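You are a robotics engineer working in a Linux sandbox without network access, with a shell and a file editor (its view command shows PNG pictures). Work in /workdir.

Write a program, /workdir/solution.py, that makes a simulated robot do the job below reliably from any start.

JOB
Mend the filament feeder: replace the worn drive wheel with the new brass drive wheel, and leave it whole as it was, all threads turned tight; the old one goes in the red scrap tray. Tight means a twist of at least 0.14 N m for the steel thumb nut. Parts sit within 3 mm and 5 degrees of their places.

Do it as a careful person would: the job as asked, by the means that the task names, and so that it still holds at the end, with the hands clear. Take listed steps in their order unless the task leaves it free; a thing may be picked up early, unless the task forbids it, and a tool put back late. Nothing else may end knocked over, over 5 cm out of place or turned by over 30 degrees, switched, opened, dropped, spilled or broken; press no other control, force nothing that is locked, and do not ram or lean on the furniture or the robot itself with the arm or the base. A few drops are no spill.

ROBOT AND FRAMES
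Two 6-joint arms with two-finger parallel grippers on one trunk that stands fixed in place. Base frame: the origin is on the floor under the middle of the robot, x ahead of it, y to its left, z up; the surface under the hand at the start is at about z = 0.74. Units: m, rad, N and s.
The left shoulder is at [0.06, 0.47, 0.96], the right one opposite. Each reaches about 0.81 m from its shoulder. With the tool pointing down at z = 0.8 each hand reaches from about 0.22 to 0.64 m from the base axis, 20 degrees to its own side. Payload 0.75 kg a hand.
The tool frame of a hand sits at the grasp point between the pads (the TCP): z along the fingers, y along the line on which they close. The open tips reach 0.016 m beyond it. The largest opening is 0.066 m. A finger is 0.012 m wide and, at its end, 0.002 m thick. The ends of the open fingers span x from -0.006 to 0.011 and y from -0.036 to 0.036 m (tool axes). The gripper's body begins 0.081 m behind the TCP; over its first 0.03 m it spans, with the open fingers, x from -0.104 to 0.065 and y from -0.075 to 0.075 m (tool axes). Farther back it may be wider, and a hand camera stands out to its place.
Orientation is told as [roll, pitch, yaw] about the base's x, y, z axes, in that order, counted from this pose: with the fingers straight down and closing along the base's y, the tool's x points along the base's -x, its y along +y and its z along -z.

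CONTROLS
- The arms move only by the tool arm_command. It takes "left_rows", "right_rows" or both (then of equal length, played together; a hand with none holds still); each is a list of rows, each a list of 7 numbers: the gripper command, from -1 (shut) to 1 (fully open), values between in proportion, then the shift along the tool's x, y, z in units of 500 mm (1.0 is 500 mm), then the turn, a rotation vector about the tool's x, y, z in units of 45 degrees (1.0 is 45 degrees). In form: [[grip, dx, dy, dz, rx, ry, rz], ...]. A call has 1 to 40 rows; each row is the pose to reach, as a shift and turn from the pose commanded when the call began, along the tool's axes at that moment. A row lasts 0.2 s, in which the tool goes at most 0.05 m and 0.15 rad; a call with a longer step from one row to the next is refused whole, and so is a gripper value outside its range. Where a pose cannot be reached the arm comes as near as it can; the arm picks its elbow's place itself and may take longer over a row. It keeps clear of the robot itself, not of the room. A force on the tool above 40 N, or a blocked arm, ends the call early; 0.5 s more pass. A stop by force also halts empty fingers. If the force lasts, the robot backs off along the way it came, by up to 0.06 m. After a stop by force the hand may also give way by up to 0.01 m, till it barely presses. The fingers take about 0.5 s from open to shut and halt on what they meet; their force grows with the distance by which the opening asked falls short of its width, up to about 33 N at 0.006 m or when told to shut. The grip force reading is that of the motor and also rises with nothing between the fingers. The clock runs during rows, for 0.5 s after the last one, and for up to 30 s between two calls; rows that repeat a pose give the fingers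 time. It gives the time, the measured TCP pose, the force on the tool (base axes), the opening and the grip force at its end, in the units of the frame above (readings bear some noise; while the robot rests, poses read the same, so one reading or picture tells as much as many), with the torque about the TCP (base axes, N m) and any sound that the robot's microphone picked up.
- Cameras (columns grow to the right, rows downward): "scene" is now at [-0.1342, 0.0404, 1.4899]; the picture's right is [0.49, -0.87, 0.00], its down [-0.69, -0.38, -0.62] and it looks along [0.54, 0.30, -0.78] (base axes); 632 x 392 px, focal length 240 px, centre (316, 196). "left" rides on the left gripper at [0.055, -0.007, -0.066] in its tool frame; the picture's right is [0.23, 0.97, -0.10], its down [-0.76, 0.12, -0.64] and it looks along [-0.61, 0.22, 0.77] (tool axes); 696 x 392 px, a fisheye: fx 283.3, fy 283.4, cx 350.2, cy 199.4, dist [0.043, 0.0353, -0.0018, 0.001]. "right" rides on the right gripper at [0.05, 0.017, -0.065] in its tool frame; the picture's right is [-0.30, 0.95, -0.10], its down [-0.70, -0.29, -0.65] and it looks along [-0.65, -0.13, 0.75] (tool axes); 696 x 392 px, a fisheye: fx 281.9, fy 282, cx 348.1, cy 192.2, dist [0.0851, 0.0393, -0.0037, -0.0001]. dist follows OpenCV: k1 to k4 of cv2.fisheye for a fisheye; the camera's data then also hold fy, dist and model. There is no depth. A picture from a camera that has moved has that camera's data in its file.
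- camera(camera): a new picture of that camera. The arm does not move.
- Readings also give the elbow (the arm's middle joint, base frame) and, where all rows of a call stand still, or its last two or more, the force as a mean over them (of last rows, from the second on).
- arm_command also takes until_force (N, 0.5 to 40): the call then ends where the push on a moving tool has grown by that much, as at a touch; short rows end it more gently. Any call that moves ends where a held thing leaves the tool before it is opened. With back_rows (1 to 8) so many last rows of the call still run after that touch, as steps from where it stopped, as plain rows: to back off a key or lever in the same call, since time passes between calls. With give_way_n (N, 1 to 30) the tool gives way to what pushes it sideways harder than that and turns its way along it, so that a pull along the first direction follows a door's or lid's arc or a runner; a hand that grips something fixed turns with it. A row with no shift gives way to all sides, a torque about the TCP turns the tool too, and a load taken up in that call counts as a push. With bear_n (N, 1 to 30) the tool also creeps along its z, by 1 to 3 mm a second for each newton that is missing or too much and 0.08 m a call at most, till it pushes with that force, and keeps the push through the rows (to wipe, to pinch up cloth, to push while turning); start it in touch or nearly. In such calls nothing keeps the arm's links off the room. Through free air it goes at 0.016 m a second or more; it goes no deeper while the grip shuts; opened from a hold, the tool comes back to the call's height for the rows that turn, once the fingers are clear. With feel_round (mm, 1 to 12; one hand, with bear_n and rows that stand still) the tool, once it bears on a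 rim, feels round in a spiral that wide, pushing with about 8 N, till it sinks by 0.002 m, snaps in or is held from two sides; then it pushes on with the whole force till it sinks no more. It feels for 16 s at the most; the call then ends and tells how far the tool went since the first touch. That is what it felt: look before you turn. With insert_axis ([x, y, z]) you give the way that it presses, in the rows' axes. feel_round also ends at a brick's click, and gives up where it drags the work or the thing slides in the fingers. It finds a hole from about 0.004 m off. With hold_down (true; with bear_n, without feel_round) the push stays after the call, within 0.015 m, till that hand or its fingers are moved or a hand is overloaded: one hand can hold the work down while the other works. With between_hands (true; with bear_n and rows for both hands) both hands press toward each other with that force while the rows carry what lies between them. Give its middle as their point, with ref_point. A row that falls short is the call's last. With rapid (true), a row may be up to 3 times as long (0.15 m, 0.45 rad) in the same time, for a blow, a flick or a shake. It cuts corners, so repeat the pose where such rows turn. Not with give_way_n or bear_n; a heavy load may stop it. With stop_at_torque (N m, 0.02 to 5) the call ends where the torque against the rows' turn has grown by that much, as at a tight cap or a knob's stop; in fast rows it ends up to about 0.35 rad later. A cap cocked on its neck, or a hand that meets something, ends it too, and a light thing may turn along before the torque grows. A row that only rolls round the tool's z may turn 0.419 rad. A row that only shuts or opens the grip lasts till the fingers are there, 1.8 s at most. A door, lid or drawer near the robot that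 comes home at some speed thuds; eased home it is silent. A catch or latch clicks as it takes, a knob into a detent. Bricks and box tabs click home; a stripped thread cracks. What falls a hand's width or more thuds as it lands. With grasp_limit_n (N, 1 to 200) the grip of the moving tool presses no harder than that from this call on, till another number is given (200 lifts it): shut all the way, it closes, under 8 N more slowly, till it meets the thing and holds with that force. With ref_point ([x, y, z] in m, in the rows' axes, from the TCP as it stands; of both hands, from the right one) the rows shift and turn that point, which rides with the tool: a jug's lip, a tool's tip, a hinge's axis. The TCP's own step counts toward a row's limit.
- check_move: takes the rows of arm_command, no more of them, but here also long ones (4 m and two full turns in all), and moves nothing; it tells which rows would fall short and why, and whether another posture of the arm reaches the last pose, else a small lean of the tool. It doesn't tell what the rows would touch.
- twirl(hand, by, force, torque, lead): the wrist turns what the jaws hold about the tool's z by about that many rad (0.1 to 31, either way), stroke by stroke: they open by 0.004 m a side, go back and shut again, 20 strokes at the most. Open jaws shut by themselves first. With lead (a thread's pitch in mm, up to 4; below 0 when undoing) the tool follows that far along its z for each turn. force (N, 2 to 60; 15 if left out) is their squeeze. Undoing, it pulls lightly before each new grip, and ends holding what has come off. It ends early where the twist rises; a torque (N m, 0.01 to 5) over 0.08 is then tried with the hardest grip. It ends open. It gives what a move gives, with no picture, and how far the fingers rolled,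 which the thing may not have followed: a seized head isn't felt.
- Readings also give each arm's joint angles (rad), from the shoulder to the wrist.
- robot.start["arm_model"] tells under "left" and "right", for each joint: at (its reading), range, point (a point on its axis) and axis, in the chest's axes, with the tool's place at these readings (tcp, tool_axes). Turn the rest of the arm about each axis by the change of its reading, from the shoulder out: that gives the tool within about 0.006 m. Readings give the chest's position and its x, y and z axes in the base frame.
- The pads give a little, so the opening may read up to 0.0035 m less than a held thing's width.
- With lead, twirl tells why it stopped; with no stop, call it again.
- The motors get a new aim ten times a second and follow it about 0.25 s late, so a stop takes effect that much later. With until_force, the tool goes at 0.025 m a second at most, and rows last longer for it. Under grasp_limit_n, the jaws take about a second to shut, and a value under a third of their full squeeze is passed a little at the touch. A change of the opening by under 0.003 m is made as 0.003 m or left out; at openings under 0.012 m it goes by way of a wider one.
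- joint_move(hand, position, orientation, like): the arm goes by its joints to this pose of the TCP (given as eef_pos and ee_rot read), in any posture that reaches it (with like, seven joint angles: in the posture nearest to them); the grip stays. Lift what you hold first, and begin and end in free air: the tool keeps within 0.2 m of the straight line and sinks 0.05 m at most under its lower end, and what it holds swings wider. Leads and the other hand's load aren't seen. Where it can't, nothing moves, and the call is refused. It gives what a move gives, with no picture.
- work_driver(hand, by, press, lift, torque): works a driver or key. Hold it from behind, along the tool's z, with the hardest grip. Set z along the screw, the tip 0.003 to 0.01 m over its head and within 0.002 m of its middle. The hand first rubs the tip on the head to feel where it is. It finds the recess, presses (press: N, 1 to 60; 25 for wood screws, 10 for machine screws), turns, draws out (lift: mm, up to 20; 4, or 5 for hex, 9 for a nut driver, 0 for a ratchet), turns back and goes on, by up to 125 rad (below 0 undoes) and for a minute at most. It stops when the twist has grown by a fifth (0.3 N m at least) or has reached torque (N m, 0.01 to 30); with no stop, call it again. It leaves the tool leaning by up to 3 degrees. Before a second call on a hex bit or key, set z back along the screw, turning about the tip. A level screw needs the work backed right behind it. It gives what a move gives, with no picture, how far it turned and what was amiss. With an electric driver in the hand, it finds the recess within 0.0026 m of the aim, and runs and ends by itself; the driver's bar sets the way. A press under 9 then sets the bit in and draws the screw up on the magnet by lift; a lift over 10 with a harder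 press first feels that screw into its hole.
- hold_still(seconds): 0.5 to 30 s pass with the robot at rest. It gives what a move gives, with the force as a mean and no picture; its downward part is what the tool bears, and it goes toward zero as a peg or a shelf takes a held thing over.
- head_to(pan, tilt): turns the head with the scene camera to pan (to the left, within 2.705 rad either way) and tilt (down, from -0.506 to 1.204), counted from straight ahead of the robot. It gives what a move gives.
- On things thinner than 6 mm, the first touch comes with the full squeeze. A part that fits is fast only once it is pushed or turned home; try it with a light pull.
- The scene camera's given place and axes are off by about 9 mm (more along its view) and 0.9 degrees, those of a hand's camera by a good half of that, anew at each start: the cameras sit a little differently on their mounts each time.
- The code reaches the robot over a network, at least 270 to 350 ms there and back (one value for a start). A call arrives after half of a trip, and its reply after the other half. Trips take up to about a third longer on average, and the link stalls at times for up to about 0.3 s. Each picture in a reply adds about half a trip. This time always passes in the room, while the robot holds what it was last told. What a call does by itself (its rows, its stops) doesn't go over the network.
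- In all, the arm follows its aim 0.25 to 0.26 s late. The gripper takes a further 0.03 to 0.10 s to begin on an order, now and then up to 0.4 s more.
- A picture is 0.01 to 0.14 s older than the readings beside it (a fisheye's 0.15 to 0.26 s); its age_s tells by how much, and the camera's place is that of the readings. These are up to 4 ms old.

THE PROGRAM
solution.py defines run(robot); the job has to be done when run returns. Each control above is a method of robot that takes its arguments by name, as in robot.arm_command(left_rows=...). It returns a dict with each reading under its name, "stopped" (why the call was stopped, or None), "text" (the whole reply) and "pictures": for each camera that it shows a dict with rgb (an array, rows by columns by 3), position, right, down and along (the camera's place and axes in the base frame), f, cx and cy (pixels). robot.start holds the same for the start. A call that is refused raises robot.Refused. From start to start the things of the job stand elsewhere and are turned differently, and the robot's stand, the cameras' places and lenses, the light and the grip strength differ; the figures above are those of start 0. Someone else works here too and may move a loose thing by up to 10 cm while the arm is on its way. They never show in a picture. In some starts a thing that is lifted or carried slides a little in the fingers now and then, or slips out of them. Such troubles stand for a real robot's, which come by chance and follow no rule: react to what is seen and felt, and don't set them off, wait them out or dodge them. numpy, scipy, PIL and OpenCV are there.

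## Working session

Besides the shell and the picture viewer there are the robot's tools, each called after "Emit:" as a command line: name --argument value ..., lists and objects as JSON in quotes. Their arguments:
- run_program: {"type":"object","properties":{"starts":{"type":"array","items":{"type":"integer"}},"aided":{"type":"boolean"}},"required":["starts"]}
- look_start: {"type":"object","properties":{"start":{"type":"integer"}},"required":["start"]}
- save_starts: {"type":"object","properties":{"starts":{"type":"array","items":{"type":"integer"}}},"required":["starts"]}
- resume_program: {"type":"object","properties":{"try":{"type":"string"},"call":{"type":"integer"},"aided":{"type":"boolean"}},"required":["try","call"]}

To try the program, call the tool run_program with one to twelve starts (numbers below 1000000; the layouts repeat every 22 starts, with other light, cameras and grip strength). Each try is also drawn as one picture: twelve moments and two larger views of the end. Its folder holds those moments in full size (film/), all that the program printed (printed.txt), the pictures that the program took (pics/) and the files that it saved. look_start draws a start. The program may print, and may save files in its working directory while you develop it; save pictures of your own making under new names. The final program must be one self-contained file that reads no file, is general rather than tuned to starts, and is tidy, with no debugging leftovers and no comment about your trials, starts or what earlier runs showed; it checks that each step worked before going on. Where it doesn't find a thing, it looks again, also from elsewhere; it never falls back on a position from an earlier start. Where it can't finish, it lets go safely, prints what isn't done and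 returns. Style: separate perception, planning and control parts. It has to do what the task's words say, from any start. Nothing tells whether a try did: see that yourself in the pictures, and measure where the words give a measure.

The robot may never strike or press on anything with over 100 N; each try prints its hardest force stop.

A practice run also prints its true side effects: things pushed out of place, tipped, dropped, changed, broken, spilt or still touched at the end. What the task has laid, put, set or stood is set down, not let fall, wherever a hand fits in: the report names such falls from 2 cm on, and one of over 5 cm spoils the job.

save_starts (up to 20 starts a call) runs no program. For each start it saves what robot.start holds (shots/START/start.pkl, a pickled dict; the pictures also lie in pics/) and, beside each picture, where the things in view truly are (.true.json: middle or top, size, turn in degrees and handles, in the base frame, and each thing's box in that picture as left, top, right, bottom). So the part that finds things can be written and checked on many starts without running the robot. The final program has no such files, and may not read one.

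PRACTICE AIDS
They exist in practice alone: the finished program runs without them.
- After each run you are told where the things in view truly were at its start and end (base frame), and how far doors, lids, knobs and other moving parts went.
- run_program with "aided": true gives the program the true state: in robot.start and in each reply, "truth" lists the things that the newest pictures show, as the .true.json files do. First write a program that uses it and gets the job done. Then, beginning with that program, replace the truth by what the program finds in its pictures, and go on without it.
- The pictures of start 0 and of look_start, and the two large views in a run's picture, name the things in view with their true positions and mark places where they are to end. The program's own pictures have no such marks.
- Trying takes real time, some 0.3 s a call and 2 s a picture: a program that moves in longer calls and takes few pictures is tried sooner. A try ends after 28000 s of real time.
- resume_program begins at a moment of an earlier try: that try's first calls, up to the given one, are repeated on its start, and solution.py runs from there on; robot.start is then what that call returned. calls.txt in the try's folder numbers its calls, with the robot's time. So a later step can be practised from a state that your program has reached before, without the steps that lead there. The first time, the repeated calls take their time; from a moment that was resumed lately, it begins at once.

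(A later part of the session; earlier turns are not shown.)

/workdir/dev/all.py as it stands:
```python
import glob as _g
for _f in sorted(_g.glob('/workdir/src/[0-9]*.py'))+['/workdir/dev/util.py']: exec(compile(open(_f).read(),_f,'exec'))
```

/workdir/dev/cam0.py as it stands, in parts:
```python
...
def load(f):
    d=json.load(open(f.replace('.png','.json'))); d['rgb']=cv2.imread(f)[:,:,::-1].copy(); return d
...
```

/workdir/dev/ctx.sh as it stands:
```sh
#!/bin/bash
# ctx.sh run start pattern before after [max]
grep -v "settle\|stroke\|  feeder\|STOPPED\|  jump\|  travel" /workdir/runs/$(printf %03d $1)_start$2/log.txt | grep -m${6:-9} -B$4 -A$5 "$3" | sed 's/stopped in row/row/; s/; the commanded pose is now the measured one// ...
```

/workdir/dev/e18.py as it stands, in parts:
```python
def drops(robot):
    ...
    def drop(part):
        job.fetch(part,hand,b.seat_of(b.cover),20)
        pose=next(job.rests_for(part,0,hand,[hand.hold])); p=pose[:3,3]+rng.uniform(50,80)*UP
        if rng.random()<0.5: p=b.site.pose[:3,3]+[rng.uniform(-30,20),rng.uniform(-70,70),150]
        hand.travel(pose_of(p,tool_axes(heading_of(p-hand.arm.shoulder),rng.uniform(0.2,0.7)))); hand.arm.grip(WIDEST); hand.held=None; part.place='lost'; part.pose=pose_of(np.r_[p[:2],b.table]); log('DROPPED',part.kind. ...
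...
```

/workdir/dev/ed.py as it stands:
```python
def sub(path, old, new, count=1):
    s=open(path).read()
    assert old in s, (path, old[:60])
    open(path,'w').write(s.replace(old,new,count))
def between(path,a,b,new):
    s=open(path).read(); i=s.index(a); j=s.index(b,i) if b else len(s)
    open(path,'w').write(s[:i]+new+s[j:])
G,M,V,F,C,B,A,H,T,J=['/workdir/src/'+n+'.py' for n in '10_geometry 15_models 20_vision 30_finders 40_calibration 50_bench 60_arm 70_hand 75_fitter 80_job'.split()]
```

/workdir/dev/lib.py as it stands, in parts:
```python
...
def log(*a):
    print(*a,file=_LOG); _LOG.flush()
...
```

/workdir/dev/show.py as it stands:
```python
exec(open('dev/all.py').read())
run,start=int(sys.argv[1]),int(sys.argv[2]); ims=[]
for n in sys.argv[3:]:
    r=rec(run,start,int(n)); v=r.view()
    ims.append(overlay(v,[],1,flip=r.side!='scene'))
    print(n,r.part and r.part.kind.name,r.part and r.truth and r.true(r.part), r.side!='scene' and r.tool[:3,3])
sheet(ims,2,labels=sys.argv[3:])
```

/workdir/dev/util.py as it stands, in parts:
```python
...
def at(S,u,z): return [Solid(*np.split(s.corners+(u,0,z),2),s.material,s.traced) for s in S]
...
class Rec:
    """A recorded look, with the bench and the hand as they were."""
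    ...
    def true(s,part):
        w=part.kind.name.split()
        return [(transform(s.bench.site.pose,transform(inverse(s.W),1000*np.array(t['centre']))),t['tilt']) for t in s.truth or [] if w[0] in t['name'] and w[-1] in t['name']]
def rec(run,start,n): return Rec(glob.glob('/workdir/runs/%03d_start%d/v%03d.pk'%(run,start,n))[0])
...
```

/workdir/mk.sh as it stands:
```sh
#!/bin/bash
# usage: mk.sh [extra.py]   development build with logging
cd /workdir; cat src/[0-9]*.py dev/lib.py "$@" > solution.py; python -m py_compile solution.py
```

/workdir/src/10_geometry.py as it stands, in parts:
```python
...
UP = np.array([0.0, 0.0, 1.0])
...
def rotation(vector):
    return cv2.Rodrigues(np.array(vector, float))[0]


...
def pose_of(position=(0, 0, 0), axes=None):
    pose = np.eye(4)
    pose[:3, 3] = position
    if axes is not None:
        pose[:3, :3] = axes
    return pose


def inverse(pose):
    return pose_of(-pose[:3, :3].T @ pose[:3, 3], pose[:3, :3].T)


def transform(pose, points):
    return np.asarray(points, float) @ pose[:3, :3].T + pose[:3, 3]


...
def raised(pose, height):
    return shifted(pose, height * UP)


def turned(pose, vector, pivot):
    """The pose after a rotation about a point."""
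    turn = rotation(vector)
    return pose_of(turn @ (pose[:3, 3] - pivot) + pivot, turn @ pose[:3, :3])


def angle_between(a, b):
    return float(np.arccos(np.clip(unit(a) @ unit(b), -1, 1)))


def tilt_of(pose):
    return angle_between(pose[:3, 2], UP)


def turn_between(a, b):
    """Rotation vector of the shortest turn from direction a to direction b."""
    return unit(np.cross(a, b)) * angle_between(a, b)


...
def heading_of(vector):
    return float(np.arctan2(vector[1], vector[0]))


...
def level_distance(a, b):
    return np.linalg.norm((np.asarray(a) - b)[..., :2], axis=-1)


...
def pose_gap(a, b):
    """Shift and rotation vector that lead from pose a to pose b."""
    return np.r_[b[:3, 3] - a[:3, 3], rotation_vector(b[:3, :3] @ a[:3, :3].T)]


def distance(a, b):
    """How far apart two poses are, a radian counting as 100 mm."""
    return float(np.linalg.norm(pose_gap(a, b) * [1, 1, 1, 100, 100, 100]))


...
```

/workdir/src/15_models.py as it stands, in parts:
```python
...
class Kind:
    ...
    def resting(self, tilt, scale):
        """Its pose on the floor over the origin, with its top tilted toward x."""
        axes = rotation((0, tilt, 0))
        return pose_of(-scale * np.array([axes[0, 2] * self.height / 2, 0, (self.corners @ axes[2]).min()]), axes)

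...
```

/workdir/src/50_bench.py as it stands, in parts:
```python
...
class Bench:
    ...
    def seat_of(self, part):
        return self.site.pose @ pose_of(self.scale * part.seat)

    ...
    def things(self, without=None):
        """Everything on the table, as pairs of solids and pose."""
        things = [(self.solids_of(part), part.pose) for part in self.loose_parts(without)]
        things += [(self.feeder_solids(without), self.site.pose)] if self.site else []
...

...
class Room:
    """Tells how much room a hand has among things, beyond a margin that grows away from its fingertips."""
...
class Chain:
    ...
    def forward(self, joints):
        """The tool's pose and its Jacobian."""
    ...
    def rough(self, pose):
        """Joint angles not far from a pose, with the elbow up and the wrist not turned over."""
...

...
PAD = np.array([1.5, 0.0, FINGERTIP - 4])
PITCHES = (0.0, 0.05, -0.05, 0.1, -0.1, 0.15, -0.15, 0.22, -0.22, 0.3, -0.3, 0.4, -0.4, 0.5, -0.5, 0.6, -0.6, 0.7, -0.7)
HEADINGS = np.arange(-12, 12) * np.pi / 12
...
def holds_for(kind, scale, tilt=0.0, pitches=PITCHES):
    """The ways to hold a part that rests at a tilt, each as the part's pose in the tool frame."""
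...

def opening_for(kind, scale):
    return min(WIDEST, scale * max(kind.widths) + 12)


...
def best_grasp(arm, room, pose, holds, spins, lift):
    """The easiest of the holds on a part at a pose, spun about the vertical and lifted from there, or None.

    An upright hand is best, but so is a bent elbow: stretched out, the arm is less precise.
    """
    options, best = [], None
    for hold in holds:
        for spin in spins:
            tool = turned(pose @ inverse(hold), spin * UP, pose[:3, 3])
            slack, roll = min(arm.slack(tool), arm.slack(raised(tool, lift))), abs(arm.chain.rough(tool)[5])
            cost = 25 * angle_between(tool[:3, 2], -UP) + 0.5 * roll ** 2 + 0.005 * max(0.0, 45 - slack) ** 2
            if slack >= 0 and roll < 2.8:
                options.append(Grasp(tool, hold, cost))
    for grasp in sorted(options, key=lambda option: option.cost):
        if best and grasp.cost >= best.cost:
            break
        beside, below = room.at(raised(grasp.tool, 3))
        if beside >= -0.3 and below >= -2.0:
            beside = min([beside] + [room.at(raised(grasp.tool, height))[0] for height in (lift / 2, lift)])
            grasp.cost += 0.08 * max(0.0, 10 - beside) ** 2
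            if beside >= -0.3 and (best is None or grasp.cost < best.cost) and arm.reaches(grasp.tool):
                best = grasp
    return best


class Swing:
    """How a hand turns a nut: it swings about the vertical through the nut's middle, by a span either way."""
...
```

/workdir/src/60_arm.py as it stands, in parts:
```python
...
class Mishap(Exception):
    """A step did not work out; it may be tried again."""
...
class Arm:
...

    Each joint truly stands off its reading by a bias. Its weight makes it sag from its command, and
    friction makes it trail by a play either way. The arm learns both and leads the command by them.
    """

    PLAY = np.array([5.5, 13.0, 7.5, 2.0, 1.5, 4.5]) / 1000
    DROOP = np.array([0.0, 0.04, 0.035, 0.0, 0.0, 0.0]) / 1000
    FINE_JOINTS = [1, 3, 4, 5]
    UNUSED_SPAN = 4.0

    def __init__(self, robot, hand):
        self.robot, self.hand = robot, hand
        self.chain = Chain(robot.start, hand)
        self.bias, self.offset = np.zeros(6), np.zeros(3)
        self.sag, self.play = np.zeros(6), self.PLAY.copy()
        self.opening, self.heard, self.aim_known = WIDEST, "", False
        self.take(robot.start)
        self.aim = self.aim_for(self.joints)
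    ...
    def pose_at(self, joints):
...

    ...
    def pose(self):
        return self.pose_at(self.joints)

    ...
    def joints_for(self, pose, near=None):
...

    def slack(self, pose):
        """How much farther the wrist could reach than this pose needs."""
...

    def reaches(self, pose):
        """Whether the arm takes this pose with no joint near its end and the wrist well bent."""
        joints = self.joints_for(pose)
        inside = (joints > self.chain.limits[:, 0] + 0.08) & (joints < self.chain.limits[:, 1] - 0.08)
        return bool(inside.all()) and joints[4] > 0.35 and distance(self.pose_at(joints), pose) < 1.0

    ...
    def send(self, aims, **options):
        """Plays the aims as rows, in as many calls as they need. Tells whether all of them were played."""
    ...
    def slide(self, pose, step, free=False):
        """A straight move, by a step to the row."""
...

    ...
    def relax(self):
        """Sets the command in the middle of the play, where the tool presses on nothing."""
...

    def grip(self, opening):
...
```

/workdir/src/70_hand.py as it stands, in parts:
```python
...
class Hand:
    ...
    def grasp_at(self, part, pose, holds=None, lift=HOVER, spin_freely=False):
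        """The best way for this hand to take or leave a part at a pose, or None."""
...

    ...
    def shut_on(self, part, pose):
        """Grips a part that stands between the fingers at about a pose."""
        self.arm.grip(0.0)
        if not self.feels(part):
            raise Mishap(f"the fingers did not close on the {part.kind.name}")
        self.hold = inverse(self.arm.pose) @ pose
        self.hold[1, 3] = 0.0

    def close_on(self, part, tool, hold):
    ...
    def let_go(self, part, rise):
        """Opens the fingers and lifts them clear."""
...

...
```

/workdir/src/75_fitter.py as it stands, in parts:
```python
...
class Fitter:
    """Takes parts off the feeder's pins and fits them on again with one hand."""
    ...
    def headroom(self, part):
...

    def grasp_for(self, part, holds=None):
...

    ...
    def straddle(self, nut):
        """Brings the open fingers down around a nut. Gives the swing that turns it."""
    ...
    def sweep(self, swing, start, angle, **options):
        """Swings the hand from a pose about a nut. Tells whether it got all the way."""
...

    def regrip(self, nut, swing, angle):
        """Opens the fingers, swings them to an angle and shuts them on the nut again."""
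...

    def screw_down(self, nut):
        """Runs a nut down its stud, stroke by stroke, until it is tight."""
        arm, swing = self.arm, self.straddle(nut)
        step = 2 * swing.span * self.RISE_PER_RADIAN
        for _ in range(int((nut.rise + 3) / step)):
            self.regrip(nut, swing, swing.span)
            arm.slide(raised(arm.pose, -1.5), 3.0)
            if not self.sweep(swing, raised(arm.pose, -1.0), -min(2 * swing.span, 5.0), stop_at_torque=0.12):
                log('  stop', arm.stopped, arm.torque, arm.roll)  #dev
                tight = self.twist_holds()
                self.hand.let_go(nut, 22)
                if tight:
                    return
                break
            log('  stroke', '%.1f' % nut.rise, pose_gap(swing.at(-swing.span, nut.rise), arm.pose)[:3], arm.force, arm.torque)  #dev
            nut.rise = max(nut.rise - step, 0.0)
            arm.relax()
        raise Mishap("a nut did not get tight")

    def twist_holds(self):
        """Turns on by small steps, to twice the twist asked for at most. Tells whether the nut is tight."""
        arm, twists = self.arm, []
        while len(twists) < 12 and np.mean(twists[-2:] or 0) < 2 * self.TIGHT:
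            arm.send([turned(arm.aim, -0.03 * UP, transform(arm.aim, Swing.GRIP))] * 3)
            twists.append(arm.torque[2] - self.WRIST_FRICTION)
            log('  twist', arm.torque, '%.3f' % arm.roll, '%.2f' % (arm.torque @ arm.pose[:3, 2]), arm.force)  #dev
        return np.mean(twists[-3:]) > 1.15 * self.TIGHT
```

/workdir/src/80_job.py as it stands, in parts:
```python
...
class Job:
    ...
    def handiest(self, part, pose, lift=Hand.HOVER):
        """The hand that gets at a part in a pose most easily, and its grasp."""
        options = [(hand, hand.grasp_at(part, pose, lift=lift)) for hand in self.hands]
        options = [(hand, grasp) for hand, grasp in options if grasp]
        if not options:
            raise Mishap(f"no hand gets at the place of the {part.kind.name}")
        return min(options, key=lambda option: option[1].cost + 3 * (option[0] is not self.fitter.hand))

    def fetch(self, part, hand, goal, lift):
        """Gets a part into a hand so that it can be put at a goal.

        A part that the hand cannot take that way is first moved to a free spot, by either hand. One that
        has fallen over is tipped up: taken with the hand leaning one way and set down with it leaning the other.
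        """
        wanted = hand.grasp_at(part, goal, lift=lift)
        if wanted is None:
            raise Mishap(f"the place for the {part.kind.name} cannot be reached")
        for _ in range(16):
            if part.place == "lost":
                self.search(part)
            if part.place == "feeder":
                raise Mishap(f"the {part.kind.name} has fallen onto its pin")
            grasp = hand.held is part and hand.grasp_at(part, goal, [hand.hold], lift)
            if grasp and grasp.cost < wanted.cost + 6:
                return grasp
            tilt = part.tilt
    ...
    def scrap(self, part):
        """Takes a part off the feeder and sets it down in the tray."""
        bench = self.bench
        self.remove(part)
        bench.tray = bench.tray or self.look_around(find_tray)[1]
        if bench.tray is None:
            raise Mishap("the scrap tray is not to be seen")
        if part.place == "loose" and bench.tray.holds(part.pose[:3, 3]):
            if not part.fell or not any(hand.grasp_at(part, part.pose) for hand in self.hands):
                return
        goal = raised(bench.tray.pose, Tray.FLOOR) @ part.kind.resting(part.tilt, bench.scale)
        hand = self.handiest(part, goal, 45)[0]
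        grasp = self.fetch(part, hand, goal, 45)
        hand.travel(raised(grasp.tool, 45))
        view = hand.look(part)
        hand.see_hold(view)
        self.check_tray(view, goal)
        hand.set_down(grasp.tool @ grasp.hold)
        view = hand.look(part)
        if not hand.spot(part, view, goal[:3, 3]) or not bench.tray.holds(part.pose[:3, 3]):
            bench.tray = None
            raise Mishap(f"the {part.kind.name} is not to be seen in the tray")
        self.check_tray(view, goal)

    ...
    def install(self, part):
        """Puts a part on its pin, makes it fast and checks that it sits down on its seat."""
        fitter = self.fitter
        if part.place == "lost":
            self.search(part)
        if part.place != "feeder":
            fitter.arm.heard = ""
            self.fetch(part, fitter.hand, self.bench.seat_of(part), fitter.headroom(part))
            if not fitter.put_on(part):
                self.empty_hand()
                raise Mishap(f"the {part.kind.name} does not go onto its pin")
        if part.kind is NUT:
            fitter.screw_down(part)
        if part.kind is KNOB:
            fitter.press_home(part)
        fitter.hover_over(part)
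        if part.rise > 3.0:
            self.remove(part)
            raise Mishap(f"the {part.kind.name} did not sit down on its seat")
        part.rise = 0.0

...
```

```bash
cd /workdir && cat > dev/nutyaw.py <<'E'
exec(open('dev/all.py').read())
import re
for d in sorted(glob.glob('runs/%03d_start*'%int(sys.argv[1]))):
    out=[];inst=False;tw=[]
    for l in open(d+'/log.txt'):
        if l.startswith('TRUE'): fy=float(l.split(']')[1].split()[0]); k=l.split()[-1]
        if l.startswith('STEP'): inst='install' in l and 'nut' in l
        if not inst: continue
        if l.startswith('  twist'): tw.append(float(l.split(']')[0].split('[')[1].split()[2]))
        if l.startswith('  straddle'): out.append('p'+l.split()[2])
        if l.startswith('  look'): n=int(l.split()[1])
        if l.startswith('  on seat'):
            r=Rec(d+'/v%03d.pk'%n); seat=r.bench.seat_of(r.part)[:3,3]
            ts=[t for t in r.truth or [] if 'nut' in t['name'] and level_distance(1000*np.array(t['centre']),seat)<25]
            if tw: out.append('[%d %.2f]'%(len(tw),np.convolve(tw,[.5,.5],'valid').max() if len(tw)>1 else tw[0])); tw=[]
            rise=float(l.split(']')[0].split('[')[1].split()[2])
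            out.append(('\n    ' if rise>3 else '')+('%d'%((ts[0]['yaw']-fy+180)%360-180) if ts else '?'))
    print(d[9:],k,' '.join(out))
E
python dev/nutyaw.py 28
```

```text
start1 0.958 
start10 0.958 
    -154 p0.00 [12 0.32] -44 
    -93 p0.30 [9 0.33] 1
start11 0.992 
    -155 p0.00 [12 0.32] -7 
    -146 p0.30 [12 0.30] -17
start13 0.932 
    -47 p0.00 [12 0.14] -108 p0.00 [12 0.09] -114 p0.00 [7 0.12] -117 p0.00 [12 0.30] -123 p0.00 [8 0.34] -124 
    176 p0.00 [12 0.30] 78 p0.00 [12 0.27] 80
start14 0.949 
    -11 p0.00 [12 0.30] 18 p0.00 [5 0.34] 8 
    -69 p0.30 [12 0.29] -55 p0.30 [12 0.31] -62
start15 0.983 
    110 p0.00 [6 0.33] -1 
    121 p0.15 [12 0.27] -1
start16 0.983 
    -103 p0.00 [6 0.33] -19 
    -40 p0.22 [12 0.33] 42
start17 0.924 
    74 p0.00 [12 0.30] -58 p0.00 [12 0.14] -59 p0.00 [12 0.32] -61 p0.00 [7 0.12] -60 p0.00 -60 p0.00 [12 0.32] -65 p0.00
start18 0.932 
    -177 p0.00 [12 0.29] 159 
    36 p0.30 [12 0.23] 11 p0.30 [12 0.31] 8 p0.30 [3 0.33] 5
start19 0.941 -156 p0.00 [5 0.33] 143 
    -157 p0.00 [5 0.33] 120
start3 0.949 
    -160 p0.00 [12 0.23] -131 
    25 p0.22 [12 0.30] 29
start6 0.932 
    151 p0.00 [12 0.22] 0 p0.00 [8 0.08] -2 p0.00 [12 0.32] -7 p0.00 -7 p0.00 [11 0.37] -9 
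    119 p0.30 [12 0.28] -56 p0.30 [12 0.30] -59 p0.30 [12 0.32] -61 p0.30 [12 0.32] -63
```

```bash
cd /workdir && dev/ctx.sh 28 1 "STEP search" 0 7 1;  dev/ctx.sh 28 1 "STEP scrap" 0 50 1 | grep -v "pull\|closing\|view\|site"; python dev/show.py 28 1 11 12 $(grep "  look" runs/028_start1/log.txt | tail -2 | awk '{print $2}') >/dev/null
```

```text
STEP search ['brass drive wheel'] call 26
 look 12 scene call 28 t 59 
 maybe [[606.0, 195.0, 736.0]]
 look 13 left call 30 t 66 true [583. 144. 746.] tilt 0
 cand [583. 145. 736.] t0 s0.97/66 e1.93 | [578. 151. 746.] t99 s0.54/34 e1.31 | [581. 146. 758.] t180 s0.55/38 e1.28
STEP lay_aside ['red hand wheel'] call 30
 look 14 left call 33 t 72 true [503. 143. 841.] tilt 0
 on seat red hand wheel [-0.09 0.1 0.35] sup 0.95 n 78 e 1.77 lean 0.00 roll 0.05
STEP scrap ['worn drive wheel'] call 236
 look 24 left call 239 t 528 true [503. 143. 798.] tilt 0
 on seat worn drive wheel [0.13 0.42 2.38] sup 1.00 n 40 e 1.71 lean 0.00 roll 0.83
 gripped worn drive wheel gap 12.3 [ 0.73 -0.19 0.56]
 fetch hand tilt 0.00 lean 0.00
 look 25 left call 248 t 550 true [347. -26. 773.] tilt 0
 hold [ 0.8 -0.2 1. -5.9 -19.5 0.1] [2.03 1.45 1.84 1.83 1.31 1.33] 
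 down [ 0.19 -1.84 0.22] [-3.6 5.6 4.2]
 fetch loose tilt 0.00 lean 0.00
 look 26 right call 255 t 569 
 look 27 right call 257 t 573 
 look 28 right call 259 t 577 
 look 29 right call 262 t 583 true [349. -29. 746.] tilt 0
 cand *[348. -28. 735.] t0 s0.99/92 e2.08 | [348. -28. 735.] t0 s0.98/95 e1.94 | [340. -32. 746.] t99 s0.64/63 e1.40
 gripped worn drive wheel gap 12.2 [ 0.06 -0.35 -0.77]
 look 30 right call 269 t 598 true [579. -25. 797.] tilt 1
 hold [ -0.3 0.3 0.4 -2.3 -14.1 1.7] [2.16 1.57 2. 2. 2. 1.71] 
 red 14 14
 down [0.94 0.67 0.01] [-5.7 -4.7 2. ]
 look 31 right call 274 t 608 true [578. -26. 750.] tilt 0
 cand *[576. -26. 740.] t0 s1.00/96 e2.11 | [576. -26. 740.] t0 s1.00/95 e1.99 | [587. -20. 749.] t99 s0.58/47 e1.26
 red 18 15
STEP install ['brass drive wheel'] call 274
 fetch loose tilt 0.00 lean 0.00
MISHAP no hand gets at the place of the brass drive wheel call 274
STEP install ['brass drive wheel'] call 277
 fetch loose tilt 0.00 lean 0.00
MISHAP no hand gets at the place of the brass drive wheel call 277
STEP install ['brass drive wheel'] call 280
 fetch loose tilt 0.00 lean 0.00
MISHAP no hand gets at the place of the brass drive wheel call 280
STEP install ['brass drive wheel'] call 283
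 fetch loose tilt 0.00 lean 0.00
MISHAP no hand gets at the place of the brass drive wheel call 283
STEP install ['brass drive wheel'] call 285
 fetch loose tilt 0.00 lean 0.00
MISHAP no hand gets at the place of the brass drive wheel call 285
STEP install ['brass drive wheel'] call 286
 fetch loose tilt 0.00 lean 0.00
MISHAP no hand gets at the place of the brass drive wheel call 286
STEP install ['brass drive wheel'] call 287
 fetch loose tilt 0.00 lean 0.00
```

View /tmp/m.png

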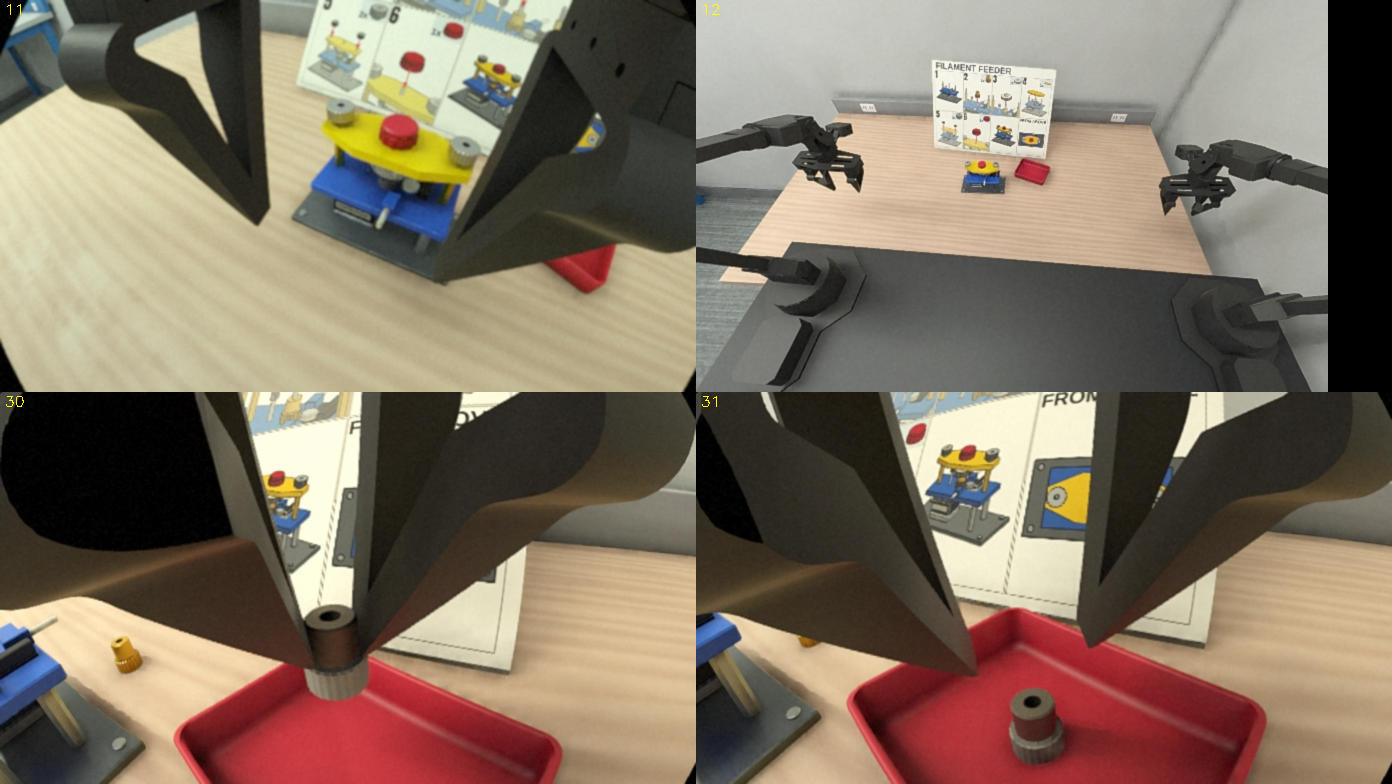

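```bash
cd /workdir && cat >> dev/util.py <<'E'
def offline_job(start,bench=None):
    st=pickle.load(open('/workdir/shots/%d/start.pkl'%start,'rb'))
    job=Job(type('R',(),dict(start=st))())
    if bench:
        job.bench=bench
        for h in job.hands: h.bench=bench
    job.fitter=Fitter(job.hands[0]); return job
E
cat > /tmp/a.py <<'E'
exec(open('dev/all.py').read())
r=rec(28,1,31); b=r.bench; job=offline_job(1,b); p=b.new
print(p.pose[:3,3],b.site.pose[:3,3],b.leaflet[1][:3,3],heading_of(b.leaflet[1][:3,0]), transform(inverse(b.leaflet[1]),p.pose[:3,3]),[t for t in rec(28,1,12).truth if 'leaf' in t['name']])
for hand in job.hands[:1]:
    room=hand.room(opening_for(p.kind,b.scale),p); res=[]
    for pitch,hold in zip(PITCHES,holds_for(p.kind,b.scale)):
        for spin in HEADINGS:
            tool=turned(p.pose@inverse(hold),spin*UP,p.pose[:3,3])
            sl=hand.arm.slack(tool)
            if sl>-5:
                each=[Room([t],b.table,room.points).at(raised(tool,3))[0] for t in room.things]
                res.append((min(each),int(np.argmin(each)),pitch,round(heading_of(tool[:3,1])-np.pi/2,2),round(sl),round(hand.arm.slack(raised(tool,32))),round(hand.arm.chain.rough(tool)[5],1),np.round(each[-4:-1])))
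    for x in sorted(res,key=lambda x:-x[0])[:10]: print(x)
E
python /tmp/a.py
```

```text
[582.7  144.56 736.08] [502.58 143.05 736.1 ] [661.6  -39.74 736.1 ] -0.05999999999999939 [-89.8  179.24  -0.02] []
(np.float64(7.9319210437396865), 6, -0.7, 1.31, 9, 11, np.float64(1.6), array([ 8., 40., 12.]))
(np.float64(6.873663519478205), 6, 0.7, -1.83, 9, 11, np.float64(-1.5), array([ 7., 40., 14.]))
(np.float64(5.805317961450481), 6, -0.5, 1.31, 7, 8, np.float64(1.7), array([ 6., 40., 19.]))
(np.float64(5.700693313838324), 6, -0.6, 1.31, 9, 10, np.float64(1.7), array([ 6., 40., 16.]))
(np.float64(5.4757122510952945), 6, 0.4, -1.83, 4, 4, np.float64(-1.4), array([ 5., 40., 24.]))
(np.float64(5.445729926414085), 6, 0.6, -1.83, 9, 9, np.float64(-1.5), array([ 5., 40., 17.]))
(np.float64(5.393196162291802), 6, 0.5, -1.83, 7, 7, np.float64(-1.4), array([ 5., 40., 21.]))
(np.float64(4.814346321125247), 6, -0.4, 1.31, 5, 5, np.float64(1.7), array([ 5., 40., 22.]))
(np.float64(3.9226335707778306), 6, -0.3, 1.31, 2, 1, np.float64(1.8), array([ 4., 40., 25.]))
(np.float64(3.376466312389799), 6, 0.3, -1.83, 1, 0, np.float64(-1.4), array([ 3., 40., 26.]))
```

```bash
cd /workdir && cat >> /tmp/a.py <<'E'
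    print(hand.arm.chain.limits.T)
    for x in sorted(res,key=lambda x:-x[0])[:10]:
        hold=holds_for(p.kind,b.scale,0,[x[2]])[0]; tool=turned(p.pose@inverse(hold),(x[3]-heading_of(p.pose[:3,0]))*UP,p.pose[:3,3])
        print(hand.arm.joints_for(tool),hand.arm.reaches(tool),np.round([room.at(raised(tool,z)) for z in (3,16,32)]).tolist())
    g=hand.grasp_at(p,p.pose); print(g and g.cost)
E
python /tmp/a.py | tail -13; grep "site left" runs/028_start1/log.txt | tail -1; cat > /tmp/b.py <<'E'
exec(open('dev/all.py').read())
r=rec(28,1,24); job=offline_job(1,r.bench); a=job.hands[0].arm
print(pose_gap(a.chain.forward(r.joints)[0],r.tool), a.chain.span, a.chain.shoulder)
E
python /tmp/b.py
```

```text
[[-3.05 -1.82  0.03 -3.05 -1.83 -3.05]
 [ 3.05  1.22  3.11  3.05  2.2   3.05]]
[0.33 1.22 0.62 0.73 1.3  1.43] False [[8.0, 12.0], [8.0, 25.0], [9.0, 41.0]]
[ 0.34  1.22  0.62  0.73  1.3  -1.7 ] False [[7.0, 12.0], [8.0, 25.0], [10.0, 41.0]]
[0.39 1.22 0.58 0.52 1.3  1.57] False [[6.0, 12.0], [6.0, 25.0], [7.0, 41.0]]
[0.36 1.22 0.61 0.62 1.3  1.5 ] False [[6.0, 12.0], [7.0, 25.0], [9.0, 41.0]]
[ 0.43  1.22  0.53  0.41  1.33 -1.49] False [[5.0, 12.0], [6.0, 25.0], [8.0, 41.0]]
[ 0.36  1.22  0.61  0.62  1.3  -1.64] False [[5.0, 12.0], [7.0, 25.0], [8.0, 41.0]]
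[ 0.39  1.22  0.58  0.51  1.31 -1.56] False [[5.0, 12.0], [7.0, 25.0], [9.0, 41.0]]
[0.42 1.22 0.54 0.41 1.33 1.64] False [[5.0, 12.0], [6.0, 25.0], [7.0, 41.0]]
[0.45 1.22 0.47 0.3  1.37 1.71] False [[4.0, 12.0], [5.0, 25.0], [6.0, 41.0]]
[ 0.46  1.22  0.46  0.3   1.38 -1.42] False [[3.0, 12.0], [5.0, 25.0], [6.0, 41.0]]
None
  site left k 0.956 [ 502.6  143.   736.1 -152.5] b [ -0.   0.  -3. -25. -10. -66.] M [-2.4  1.8 -8.3  2.4  5.4  6.8] res [ 0.  -0.1 -1.   1.2  0.5 -0.3] sup 0.90
[ 0.09 -0.17 -0.14  0.01 -0.03 -0.07] 605.9089349217534 [ 59.8 469.9 959.9]
```

```bash
cd /workdir && cat > /tmp/a.py <<'E'
import json,glob,numpy as np
for n in range(20):
    row=[]
    for s in (n,n+110,n+220):
        T={}
        for f in glob.glob('shots/%d/**/*.true.json'%s,recursive=True):
            d=json.load(open(f)); d=d if isinstance(d,list) else d.get('things',d)
            for t in d: T[t['name']]=t
        g=lambda k:'%4d,%4d'%tuple(1000*np.array(T[k]['centre'][:2])) if k in T else '    ?    '
        row.append(' '.join(g(k) for k in ('feeder cover','brass drive wheel','red scrap tray','leaflet')))
    print('%2d'%n,' | '.join(row))
E
python /tmp/a.py
```

```text
 0  479, 228  405, 305  434,  68  658, 133 |  479, 228  405, 305  434,  68  658, 134 |  479, 228  405, 305  434,  68  658, 133
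 1  502, 141     ?      573, -32     ?     |  502, 141     ?      573, -32     ?     |  502, 141     ?      573, -32     ?    
 2  491, 149  320,-109  390, -12  709, 243 |  491, 149  320,-109  390, -12     ?     |  491, 149  320,-109  390, -12  709, 243
 3  509, 107  562,  -2  370, -46  721,  72 |  509, 107  562,  -2  370, -46  721,  72 |  509, 107  562,  -2  370, -46     ?    
 4  489, 171  349,   5  490, -40  674, 253 |  489, 171  349,   5  490, -40  674, 253 |  489, 171  349,   5  490, -39  674, 253
 5  569, 221  609,  45  426, 185     ?     |  569, 220  609,  45  426, 185     ?     |  569, 220  609,  45  426, 185     ?    
 6  496,  95  435,   5  409,-256     ?     |  496,  95  435,   6  409,-256     ?     |  496,  95  435,   5  409,-256     ?    
 7  486,  78  541,-205  381, -47  650,  85 |  486,  78  541,-205  381, -47  650,  85 |  486,  78  541,-205  381, -47  650,  85
 8  508, 199  341,  86  428,  47  673, 185 |  508, 199  341,  86  428,  47  673, 185 |  508, 199  341,  86  428,  47  673, 185
 9  516,  94  430, 181  477,-214  716,  51 |  516,  94  430, 181  477,-215  716,  51 |  516,  94  430, 181  477,-214  716,  51
10  512, 121  440, -35  526, -86     ?     |  512, 121  440, -35  526, -87     ?     |  512, 121  440, -35  526, -87  736, 109
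11  523, 136  373,  -5  442,-110     ?     |  524, 136  373,  -5  442,-110     ?     |  524, 136  373,  -5  442,-110     ?    
12  497, 141  363, -44  533, -39  711, 210 |  497, 141  363, -44  533, -39     ?     |  497, 141  363, -44  533, -39  711, 210
13  531, 185  460,-108  591, -66  708, 278 |  531, 185  460,-108  591, -66  708, 279 |  531, 185  460,-108  591, -66  708, 278
14  502,  95  394, -47  498,-124  761,  28 |  502,  95  394, -47  498,-124  761,  28 |  501,  95  394, -47  498,-124     ?    
15  504, 128  352, -26  503, -87     ?     |  504, 128  352, -26  503, -87     ?     |  504, 128  352, -26  503, -87  751,  78
16  554, 179  542, -93  461, -21     ?     |  554, 179  542, -93  461, -21  747, 192 |  554, 180  542, -93  461, -20     ?    
17  525, 139  387,  54  466,-153  724,  64 |  525, 139  387,  54  466,-153     ?     |  525, 139  387,  54  466,-153     ?    
18  542, 141  447,-236  460, -46     ?     |  542, 141  447,-236  460, -46     ?     |  542, 141  447,-236  460, -46     ?    
19  488, 195  517,-158  435,  42  714,  94 |  488, 195  517,-158  435,  43     ?     |  488, 195  517,-158  435,  42  714,  94
```

```bash
cd /workdir && cat > /tmp/a.py <<'E'
exec(open('dev/all.py').read())
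r=rec(28,1,31); b=r.bench; job=offline_job(1,b); p=b.new
for hand in job.hands:
    room=hand.room(opening_for(p.kind,b.scale),p); res=[]
    P=np.arange(-1,1.01,.1)
    for pitch,hold in zip(P,[holds_for(p.kind,b.scale,0,[x])[0] for x in P]):
      for side in (0,.15,-.15,.3,-.3):
        for spin in np.arange(48)*np.pi/24:
            tool=turned(p.pose@inverse(turned(hold,(side,0,0),PAD)),spin*UP,p.pose[:3,3])
            if hand.arm.slack(tool)>0:
                j=hand.arm.joints_for(tool)
                if distance(hand.arm.pose_at(j),tool)<1 and abs(j[5])<2.97:
                    res.append((round(room.at(raised(tool,3))[0],1),round(pitch,1),side,round(heading_of(tool[:3,1])-np.pi/2,2),j))
    for sd in (0,.15,.3):
        for x in sorted([x for x in res if abs(x[2])==sd],key=lambda x:-x[0])[:5]: print(hand.side,*x)
E
python /tmp/a.py
```

```text
left 7.2 1.0 0 -1.7 [ 0.27  1.21  0.85  1.1   1.21 -1.93]
left 5.8 -0.5 0 1.31 [0.39 1.22 0.58 0.52 1.3  1.57]
left 5.4 0.5 0 -1.83 [ 0.39  1.22  0.58  0.51  1.31 -1.57]
left 5.0 -0.9 0 1.44 [0.29 1.18 0.86 1.   1.17 1.27]
left 4.8 0.9 0 -1.7 [ 0.29  1.17  0.86  1.    1.17 -1.86]
left 9.0 0.7 -0.15 -1.67 [ 0.33  1.21  0.68  0.75  1.27 -1.53]
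left 8.9 0.8 -0.15 -1.68 [ 0.31  1.21  0.72  0.86  1.25 -1.64]
left 8.2 -0.7 0.15 1.47 [0.33 1.22 0.68 0.75 1.26 1.6 ]
left 7.3 -0.8 -0.15 1.29 [0.3  1.2  0.76 0.87 1.22 1.21]
left 7.2 -0.2 -0.15 0.82 [0.47 1.21 0.54 0.24 1.31 1.22]
left 10.6 0.3 0.3 -2.53 [ 0.42  1.2   0.59  0.43  1.29 -2.26]
left 10.3 0.4 0.3 -2.37 [ 0.4   1.2   0.62  0.51  1.28 -2.17]
left 9.0 0.5 0.3 -2.21 [ 0.37  1.18  0.69  0.61  1.23 -2.1 ]
left 8.6 -0.3 -0.3 0.75 [0.42 1.14 0.73 0.44 1.17 0.97]
left 8.3 0.7 0.3 -2.03 [ 0.32  1.2   0.73  0.8   1.23 -2.08]
```

```bash
cd /workdir && cat > /tmp/e.py <<'E'
exec(open('dev/ed.py').read())
sub(A,"inside = (joints > self.chain.limits[:, 0] + 0.08) & (joints < self.chain.limits[:, 1] - 0.08)","inside = np.abs(joints[:, None] - self.chain.limits).min(1) > self.UNUSED_RANGE")
sub(A,'''    UNUSED_SPAN = 4.0
''','''    UNUSED_SPAN, UNUSED_RANGE = 4.0, np.array([0.08, 0.025, 0.08, 0.08, 0.08, 0.08])
''')
sub(B,'''def opening_for(''','''def awkward_holds(kind, scale, tilt):
    """Holds for a part that is hard to get at: the hand leans farther, and also a little toward one finger."""
    holds, side = holds_for(kind, scale, tilt, tuple(np.arange(-9, 10) / 10)), 4.2 / kind.widths[0]
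    up = inverse(kind.resting(tilt, scale))[:3, 2]
    return holds + [turned(hold @ pose_of(-2.5 * up), (lean, 0, 0), PAD) for hold in holds for lean in (side, -side)]


def opening_for(''')
sub(B,'''            slack, roll = min(''','''            askew = abs(hold[1, 2])
            slack, roll = min(''')
sub(B,"cost = 25 * angle_between(tool[:3, 2], -UP) + 0.5","cost = 25 * (angle_between(tool[:3, 2], -UP) + askew) + 0.5")
sub(H,'''        self.hold = inverse(self.arm.pose) @ pose
''','''        hold = inverse(self.arm.pose) @ pose
        self.hold = turned(hold, turn_between(hold[:3, 2], hold[:3, 2] * (1, 0, 1)), PAD)
''')
between(J,'''        options = [(hand, hand.grasp_at(part, pose, lift=lift))''','''    def fetch''','''        for holds in (None, awkward_holds(part.kind, self.bench.scale, tilt_of(pose))):
            options = [(hand, hand.grasp_at(part, pose, holds, lift)) for hand in self.hands]
            options = [(hand, grasp) for hand, grasp in options if grasp]
            if options:
                return min(options, key=lambda option: option[1].cost + 3 * (option[0] is not self.fitter.hand))
        raise Mishap(f"no hand gets at the place of the {part.kind.name}")

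''')
between(J,'''    def fetch(''','''        for _ in range(16)''','''    def fetch(self, part, hand, wanted, lift):
        """Gets a part into a hand about as the grasp wanted at its goal has it. Gives the grasp to leave it there.

        A part that the hand cannot take that way is first moved to a free spot, by either hand. One that
        has fallen over is tipped up: taken with the hand leaning one way and set down with it leaning the other.
        """
        goal = wanted.tool @ wanted.hold
''')
sub(J,'''        hand = self.handiest(part, goal, 45)[0]
        grasp = self.fetch(part, hand, goal, 45)
''','''        hand, grasp = self.handiest(part, goal, 45)
        grasp = self.fetch(part, hand, grasp, 45)
''')
sub(J,"self.fetch(part, fitter.hand, self.bench.seat_of(part), fitter.headroom(part))","self.fetch(part, fitter.hand, fitter.grasp_for(part), fitter.headroom(part))")
between(T,'    def screw_down(',None,'''    def screw_down(self, nut):
        """Runs a nut down its stud, stroke by stroke, until it is tight."""
        arm, swing = self.arm, self.straddle(nut)
        step = 2 * swing.span * self.RISE_PER_RADIAN
        for _ in range(int((nut.rise + 3) / step)):
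            self.regrip(nut, swing, swing.span)
            arm.slide(raised(arm.pose, -1.5), 3.0)
            if self.sweep(swing, raised(arm.pose, -1.0), -min(2 * swing.span, 5.0), stop_at_torque=0.12):
                log('  stroke', '%.1f' % nut.rise, pose_gap(swing.at(-swing.span, nut.rise), arm.pose)[:3], arm.force, arm.torque)  #dev
                nut.rise = max(nut.rise - step, 0.0)
            elif self.tighten(nut, swing):
                self.hand.let_go(nut, 22)
                return
            arm.relax()
        raise Mishap("a nut did not get tight")

    def tighten(self, nut, swing):
        """Twists a nut that has stopped, each time with a fresh grip. Tells whether it bore well over the twist asked."""
        best = 0.0
        for angle, margin in ((0.2, 1.6), (0.6, 1.5), (-0.2, 1.4), (0.4, 1.25)):
            self.regrip(nut, swing, angle)
            best = max(best, self.twist())
            log('  tighten %.2f' % best, 'gap %.1f' % self.arm.gap)  #dev
            if best > margin * self.TIGHT:
                return True
            self.arm.relax()
        return False

    def twist(self):
        """Turns on by small steps, till twice the twist asked for or till the pads slip. Gives the twist reached."""
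        arm, twists, best = self.arm, [0.0], 0.0
        while len(twists) < 12 and best < 2 * self.TIGHT and twists[-1] > best - 0.1:
            arm.send([turned(arm.aim, -0.03 * UP, transform(arm.aim, Swing.GRIP))] * 3)
            twists.append(arm.torque[2] - self.WRIST_FRICTION)
            best = max(best, np.mean(twists[-2:]))
            log('  twist', arm.torque, '%.3f' % arm.roll, arm.force)  #dev
        return best
''')
s=open('dev/e18.py').read().replace('b.seat_of(b.cover),20','hand.grasp_at(part,raised(b.seat_of(b.cover),30)),20'); open('dev/e18.py','w').write(s)
E
python /tmp/e.py; ./mk.sh; cat > dev/gmap.py <<'E'
exec(open('dev/all.py').read())
import time
r=rec(28,1,31); b=r.bench; job=offline_job(1,b)
for q in b.parts: q.place='lost'
p=getattr(b,sys.argv[1]) if sys.argv[1]!='nut' else b.nuts[0]; tilt=float(sys.argv[2]); rng=np.random.default_rng(0); t0=time.time()
for x in range(650,380,-20):
    s=''
    for y in range(330,-100,-25):
        pose=pose_of((x,y,b.table),rotation(rng.uniform(0,6.3)*UP))@p.kind.resting(tilt,b.scale)
        if Room(b.things(),b.table,transform(pose,p.kind.corners*b.scale)).at(np.eye(4))[0]<-1: s+=' '; continue
        try:
            h,g=job.handiest(p,pose); s+=h.side[0].upper() if abs(g.hold[1,2])>.01 or angle_between(g.tool[:3,2],-UP)>.71 else h.side[0]
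        except Mishap: s+='#'
    print(x,s)
print(time.time()-t0)
E
python dev/gmap.py new 0 > /tmp/o1 & python dev/gmap.py new 1.72 > /tmp/o2; wait; paste /tmp/o1 /tmp/o2
```

```text
650 lllllllllllL     r	650 lLllLlL####      R
630 lllllllllllL#  #Rr	630 llllLLLl#####  ###
610 llllllllllLL#    R	610 llllllLll###      
590 lllllllllLl#      	590 lllllll#L###      
570 llllllllL#l#     r	570 lllllL######      
550 lllllll    L     r	550 lllll      #     #
530 lllll      rll   r	530 llll       r#    r
510 lllll      rlllrrr	510 lllll       llr##r
490 lllll      lllrrrr	490 llllL       lrlrlr
470 lllll      lllrrrr	470 llll        Llrrrr
450 llllllllllllllrrrr	450 lllll  Llllllrrrrr
430 llllllllllllllrrrr	430 llllllllllllllrrrr
410 llllllllllllllrrrr	410 llllllllllllllrrrr
390 llllllllllllllrrrr	390 llllllllllllllrrrr
19.650551557540894	5.626925230026245
```

```bash
cd /workdir && cat mk.sh && wc -l src/*.py dev/lib.py solution.py && cat dev/sum.sh
```

```text
#!/bin/bash
# usage: mk.sh [extra.py]   development build with logging
cd /workdir; cat src/[0-9]*.py dev/lib.py "$@" > solution.py; python -m py_compile solution.py
   167 src/10_geometry.py
   134 src/15_models.py
   220 src/20_vision.py
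   267 src/30_finders.py
    84 src/40_calibration.py
   287 src/50_bench.py
   195 src/60_arm.py
   186 src/70_hand.py
   202 src/75_fitter.py
   319 src/80_job.py
    60 dev/lib.py
  2121 solution.py
  4242 total
#!/bin/bash
for d in /workdir/runs/$(printf %03d $1)_start*; do echo "== ${d##*_} threads $(grep -c '  thread' $d/log.txt) slid $(grep -c SLID $d/log.txt) travelmax $(grep '  travel' $d/log.txt | sort -k2 -g | tail -1 | cut -c10-)"; awk '/^STEP/{s=$2 $3 $4} /MISHAP|Traceback|GAVE/{print "   ",s,$0}' $d/log.txt | sed 's/a move was stopped (stopped in //; s/; the commanded pose is now the measured one)//; s/MISHAP//; s/(left hand): //' | cut -c1-130; done
```

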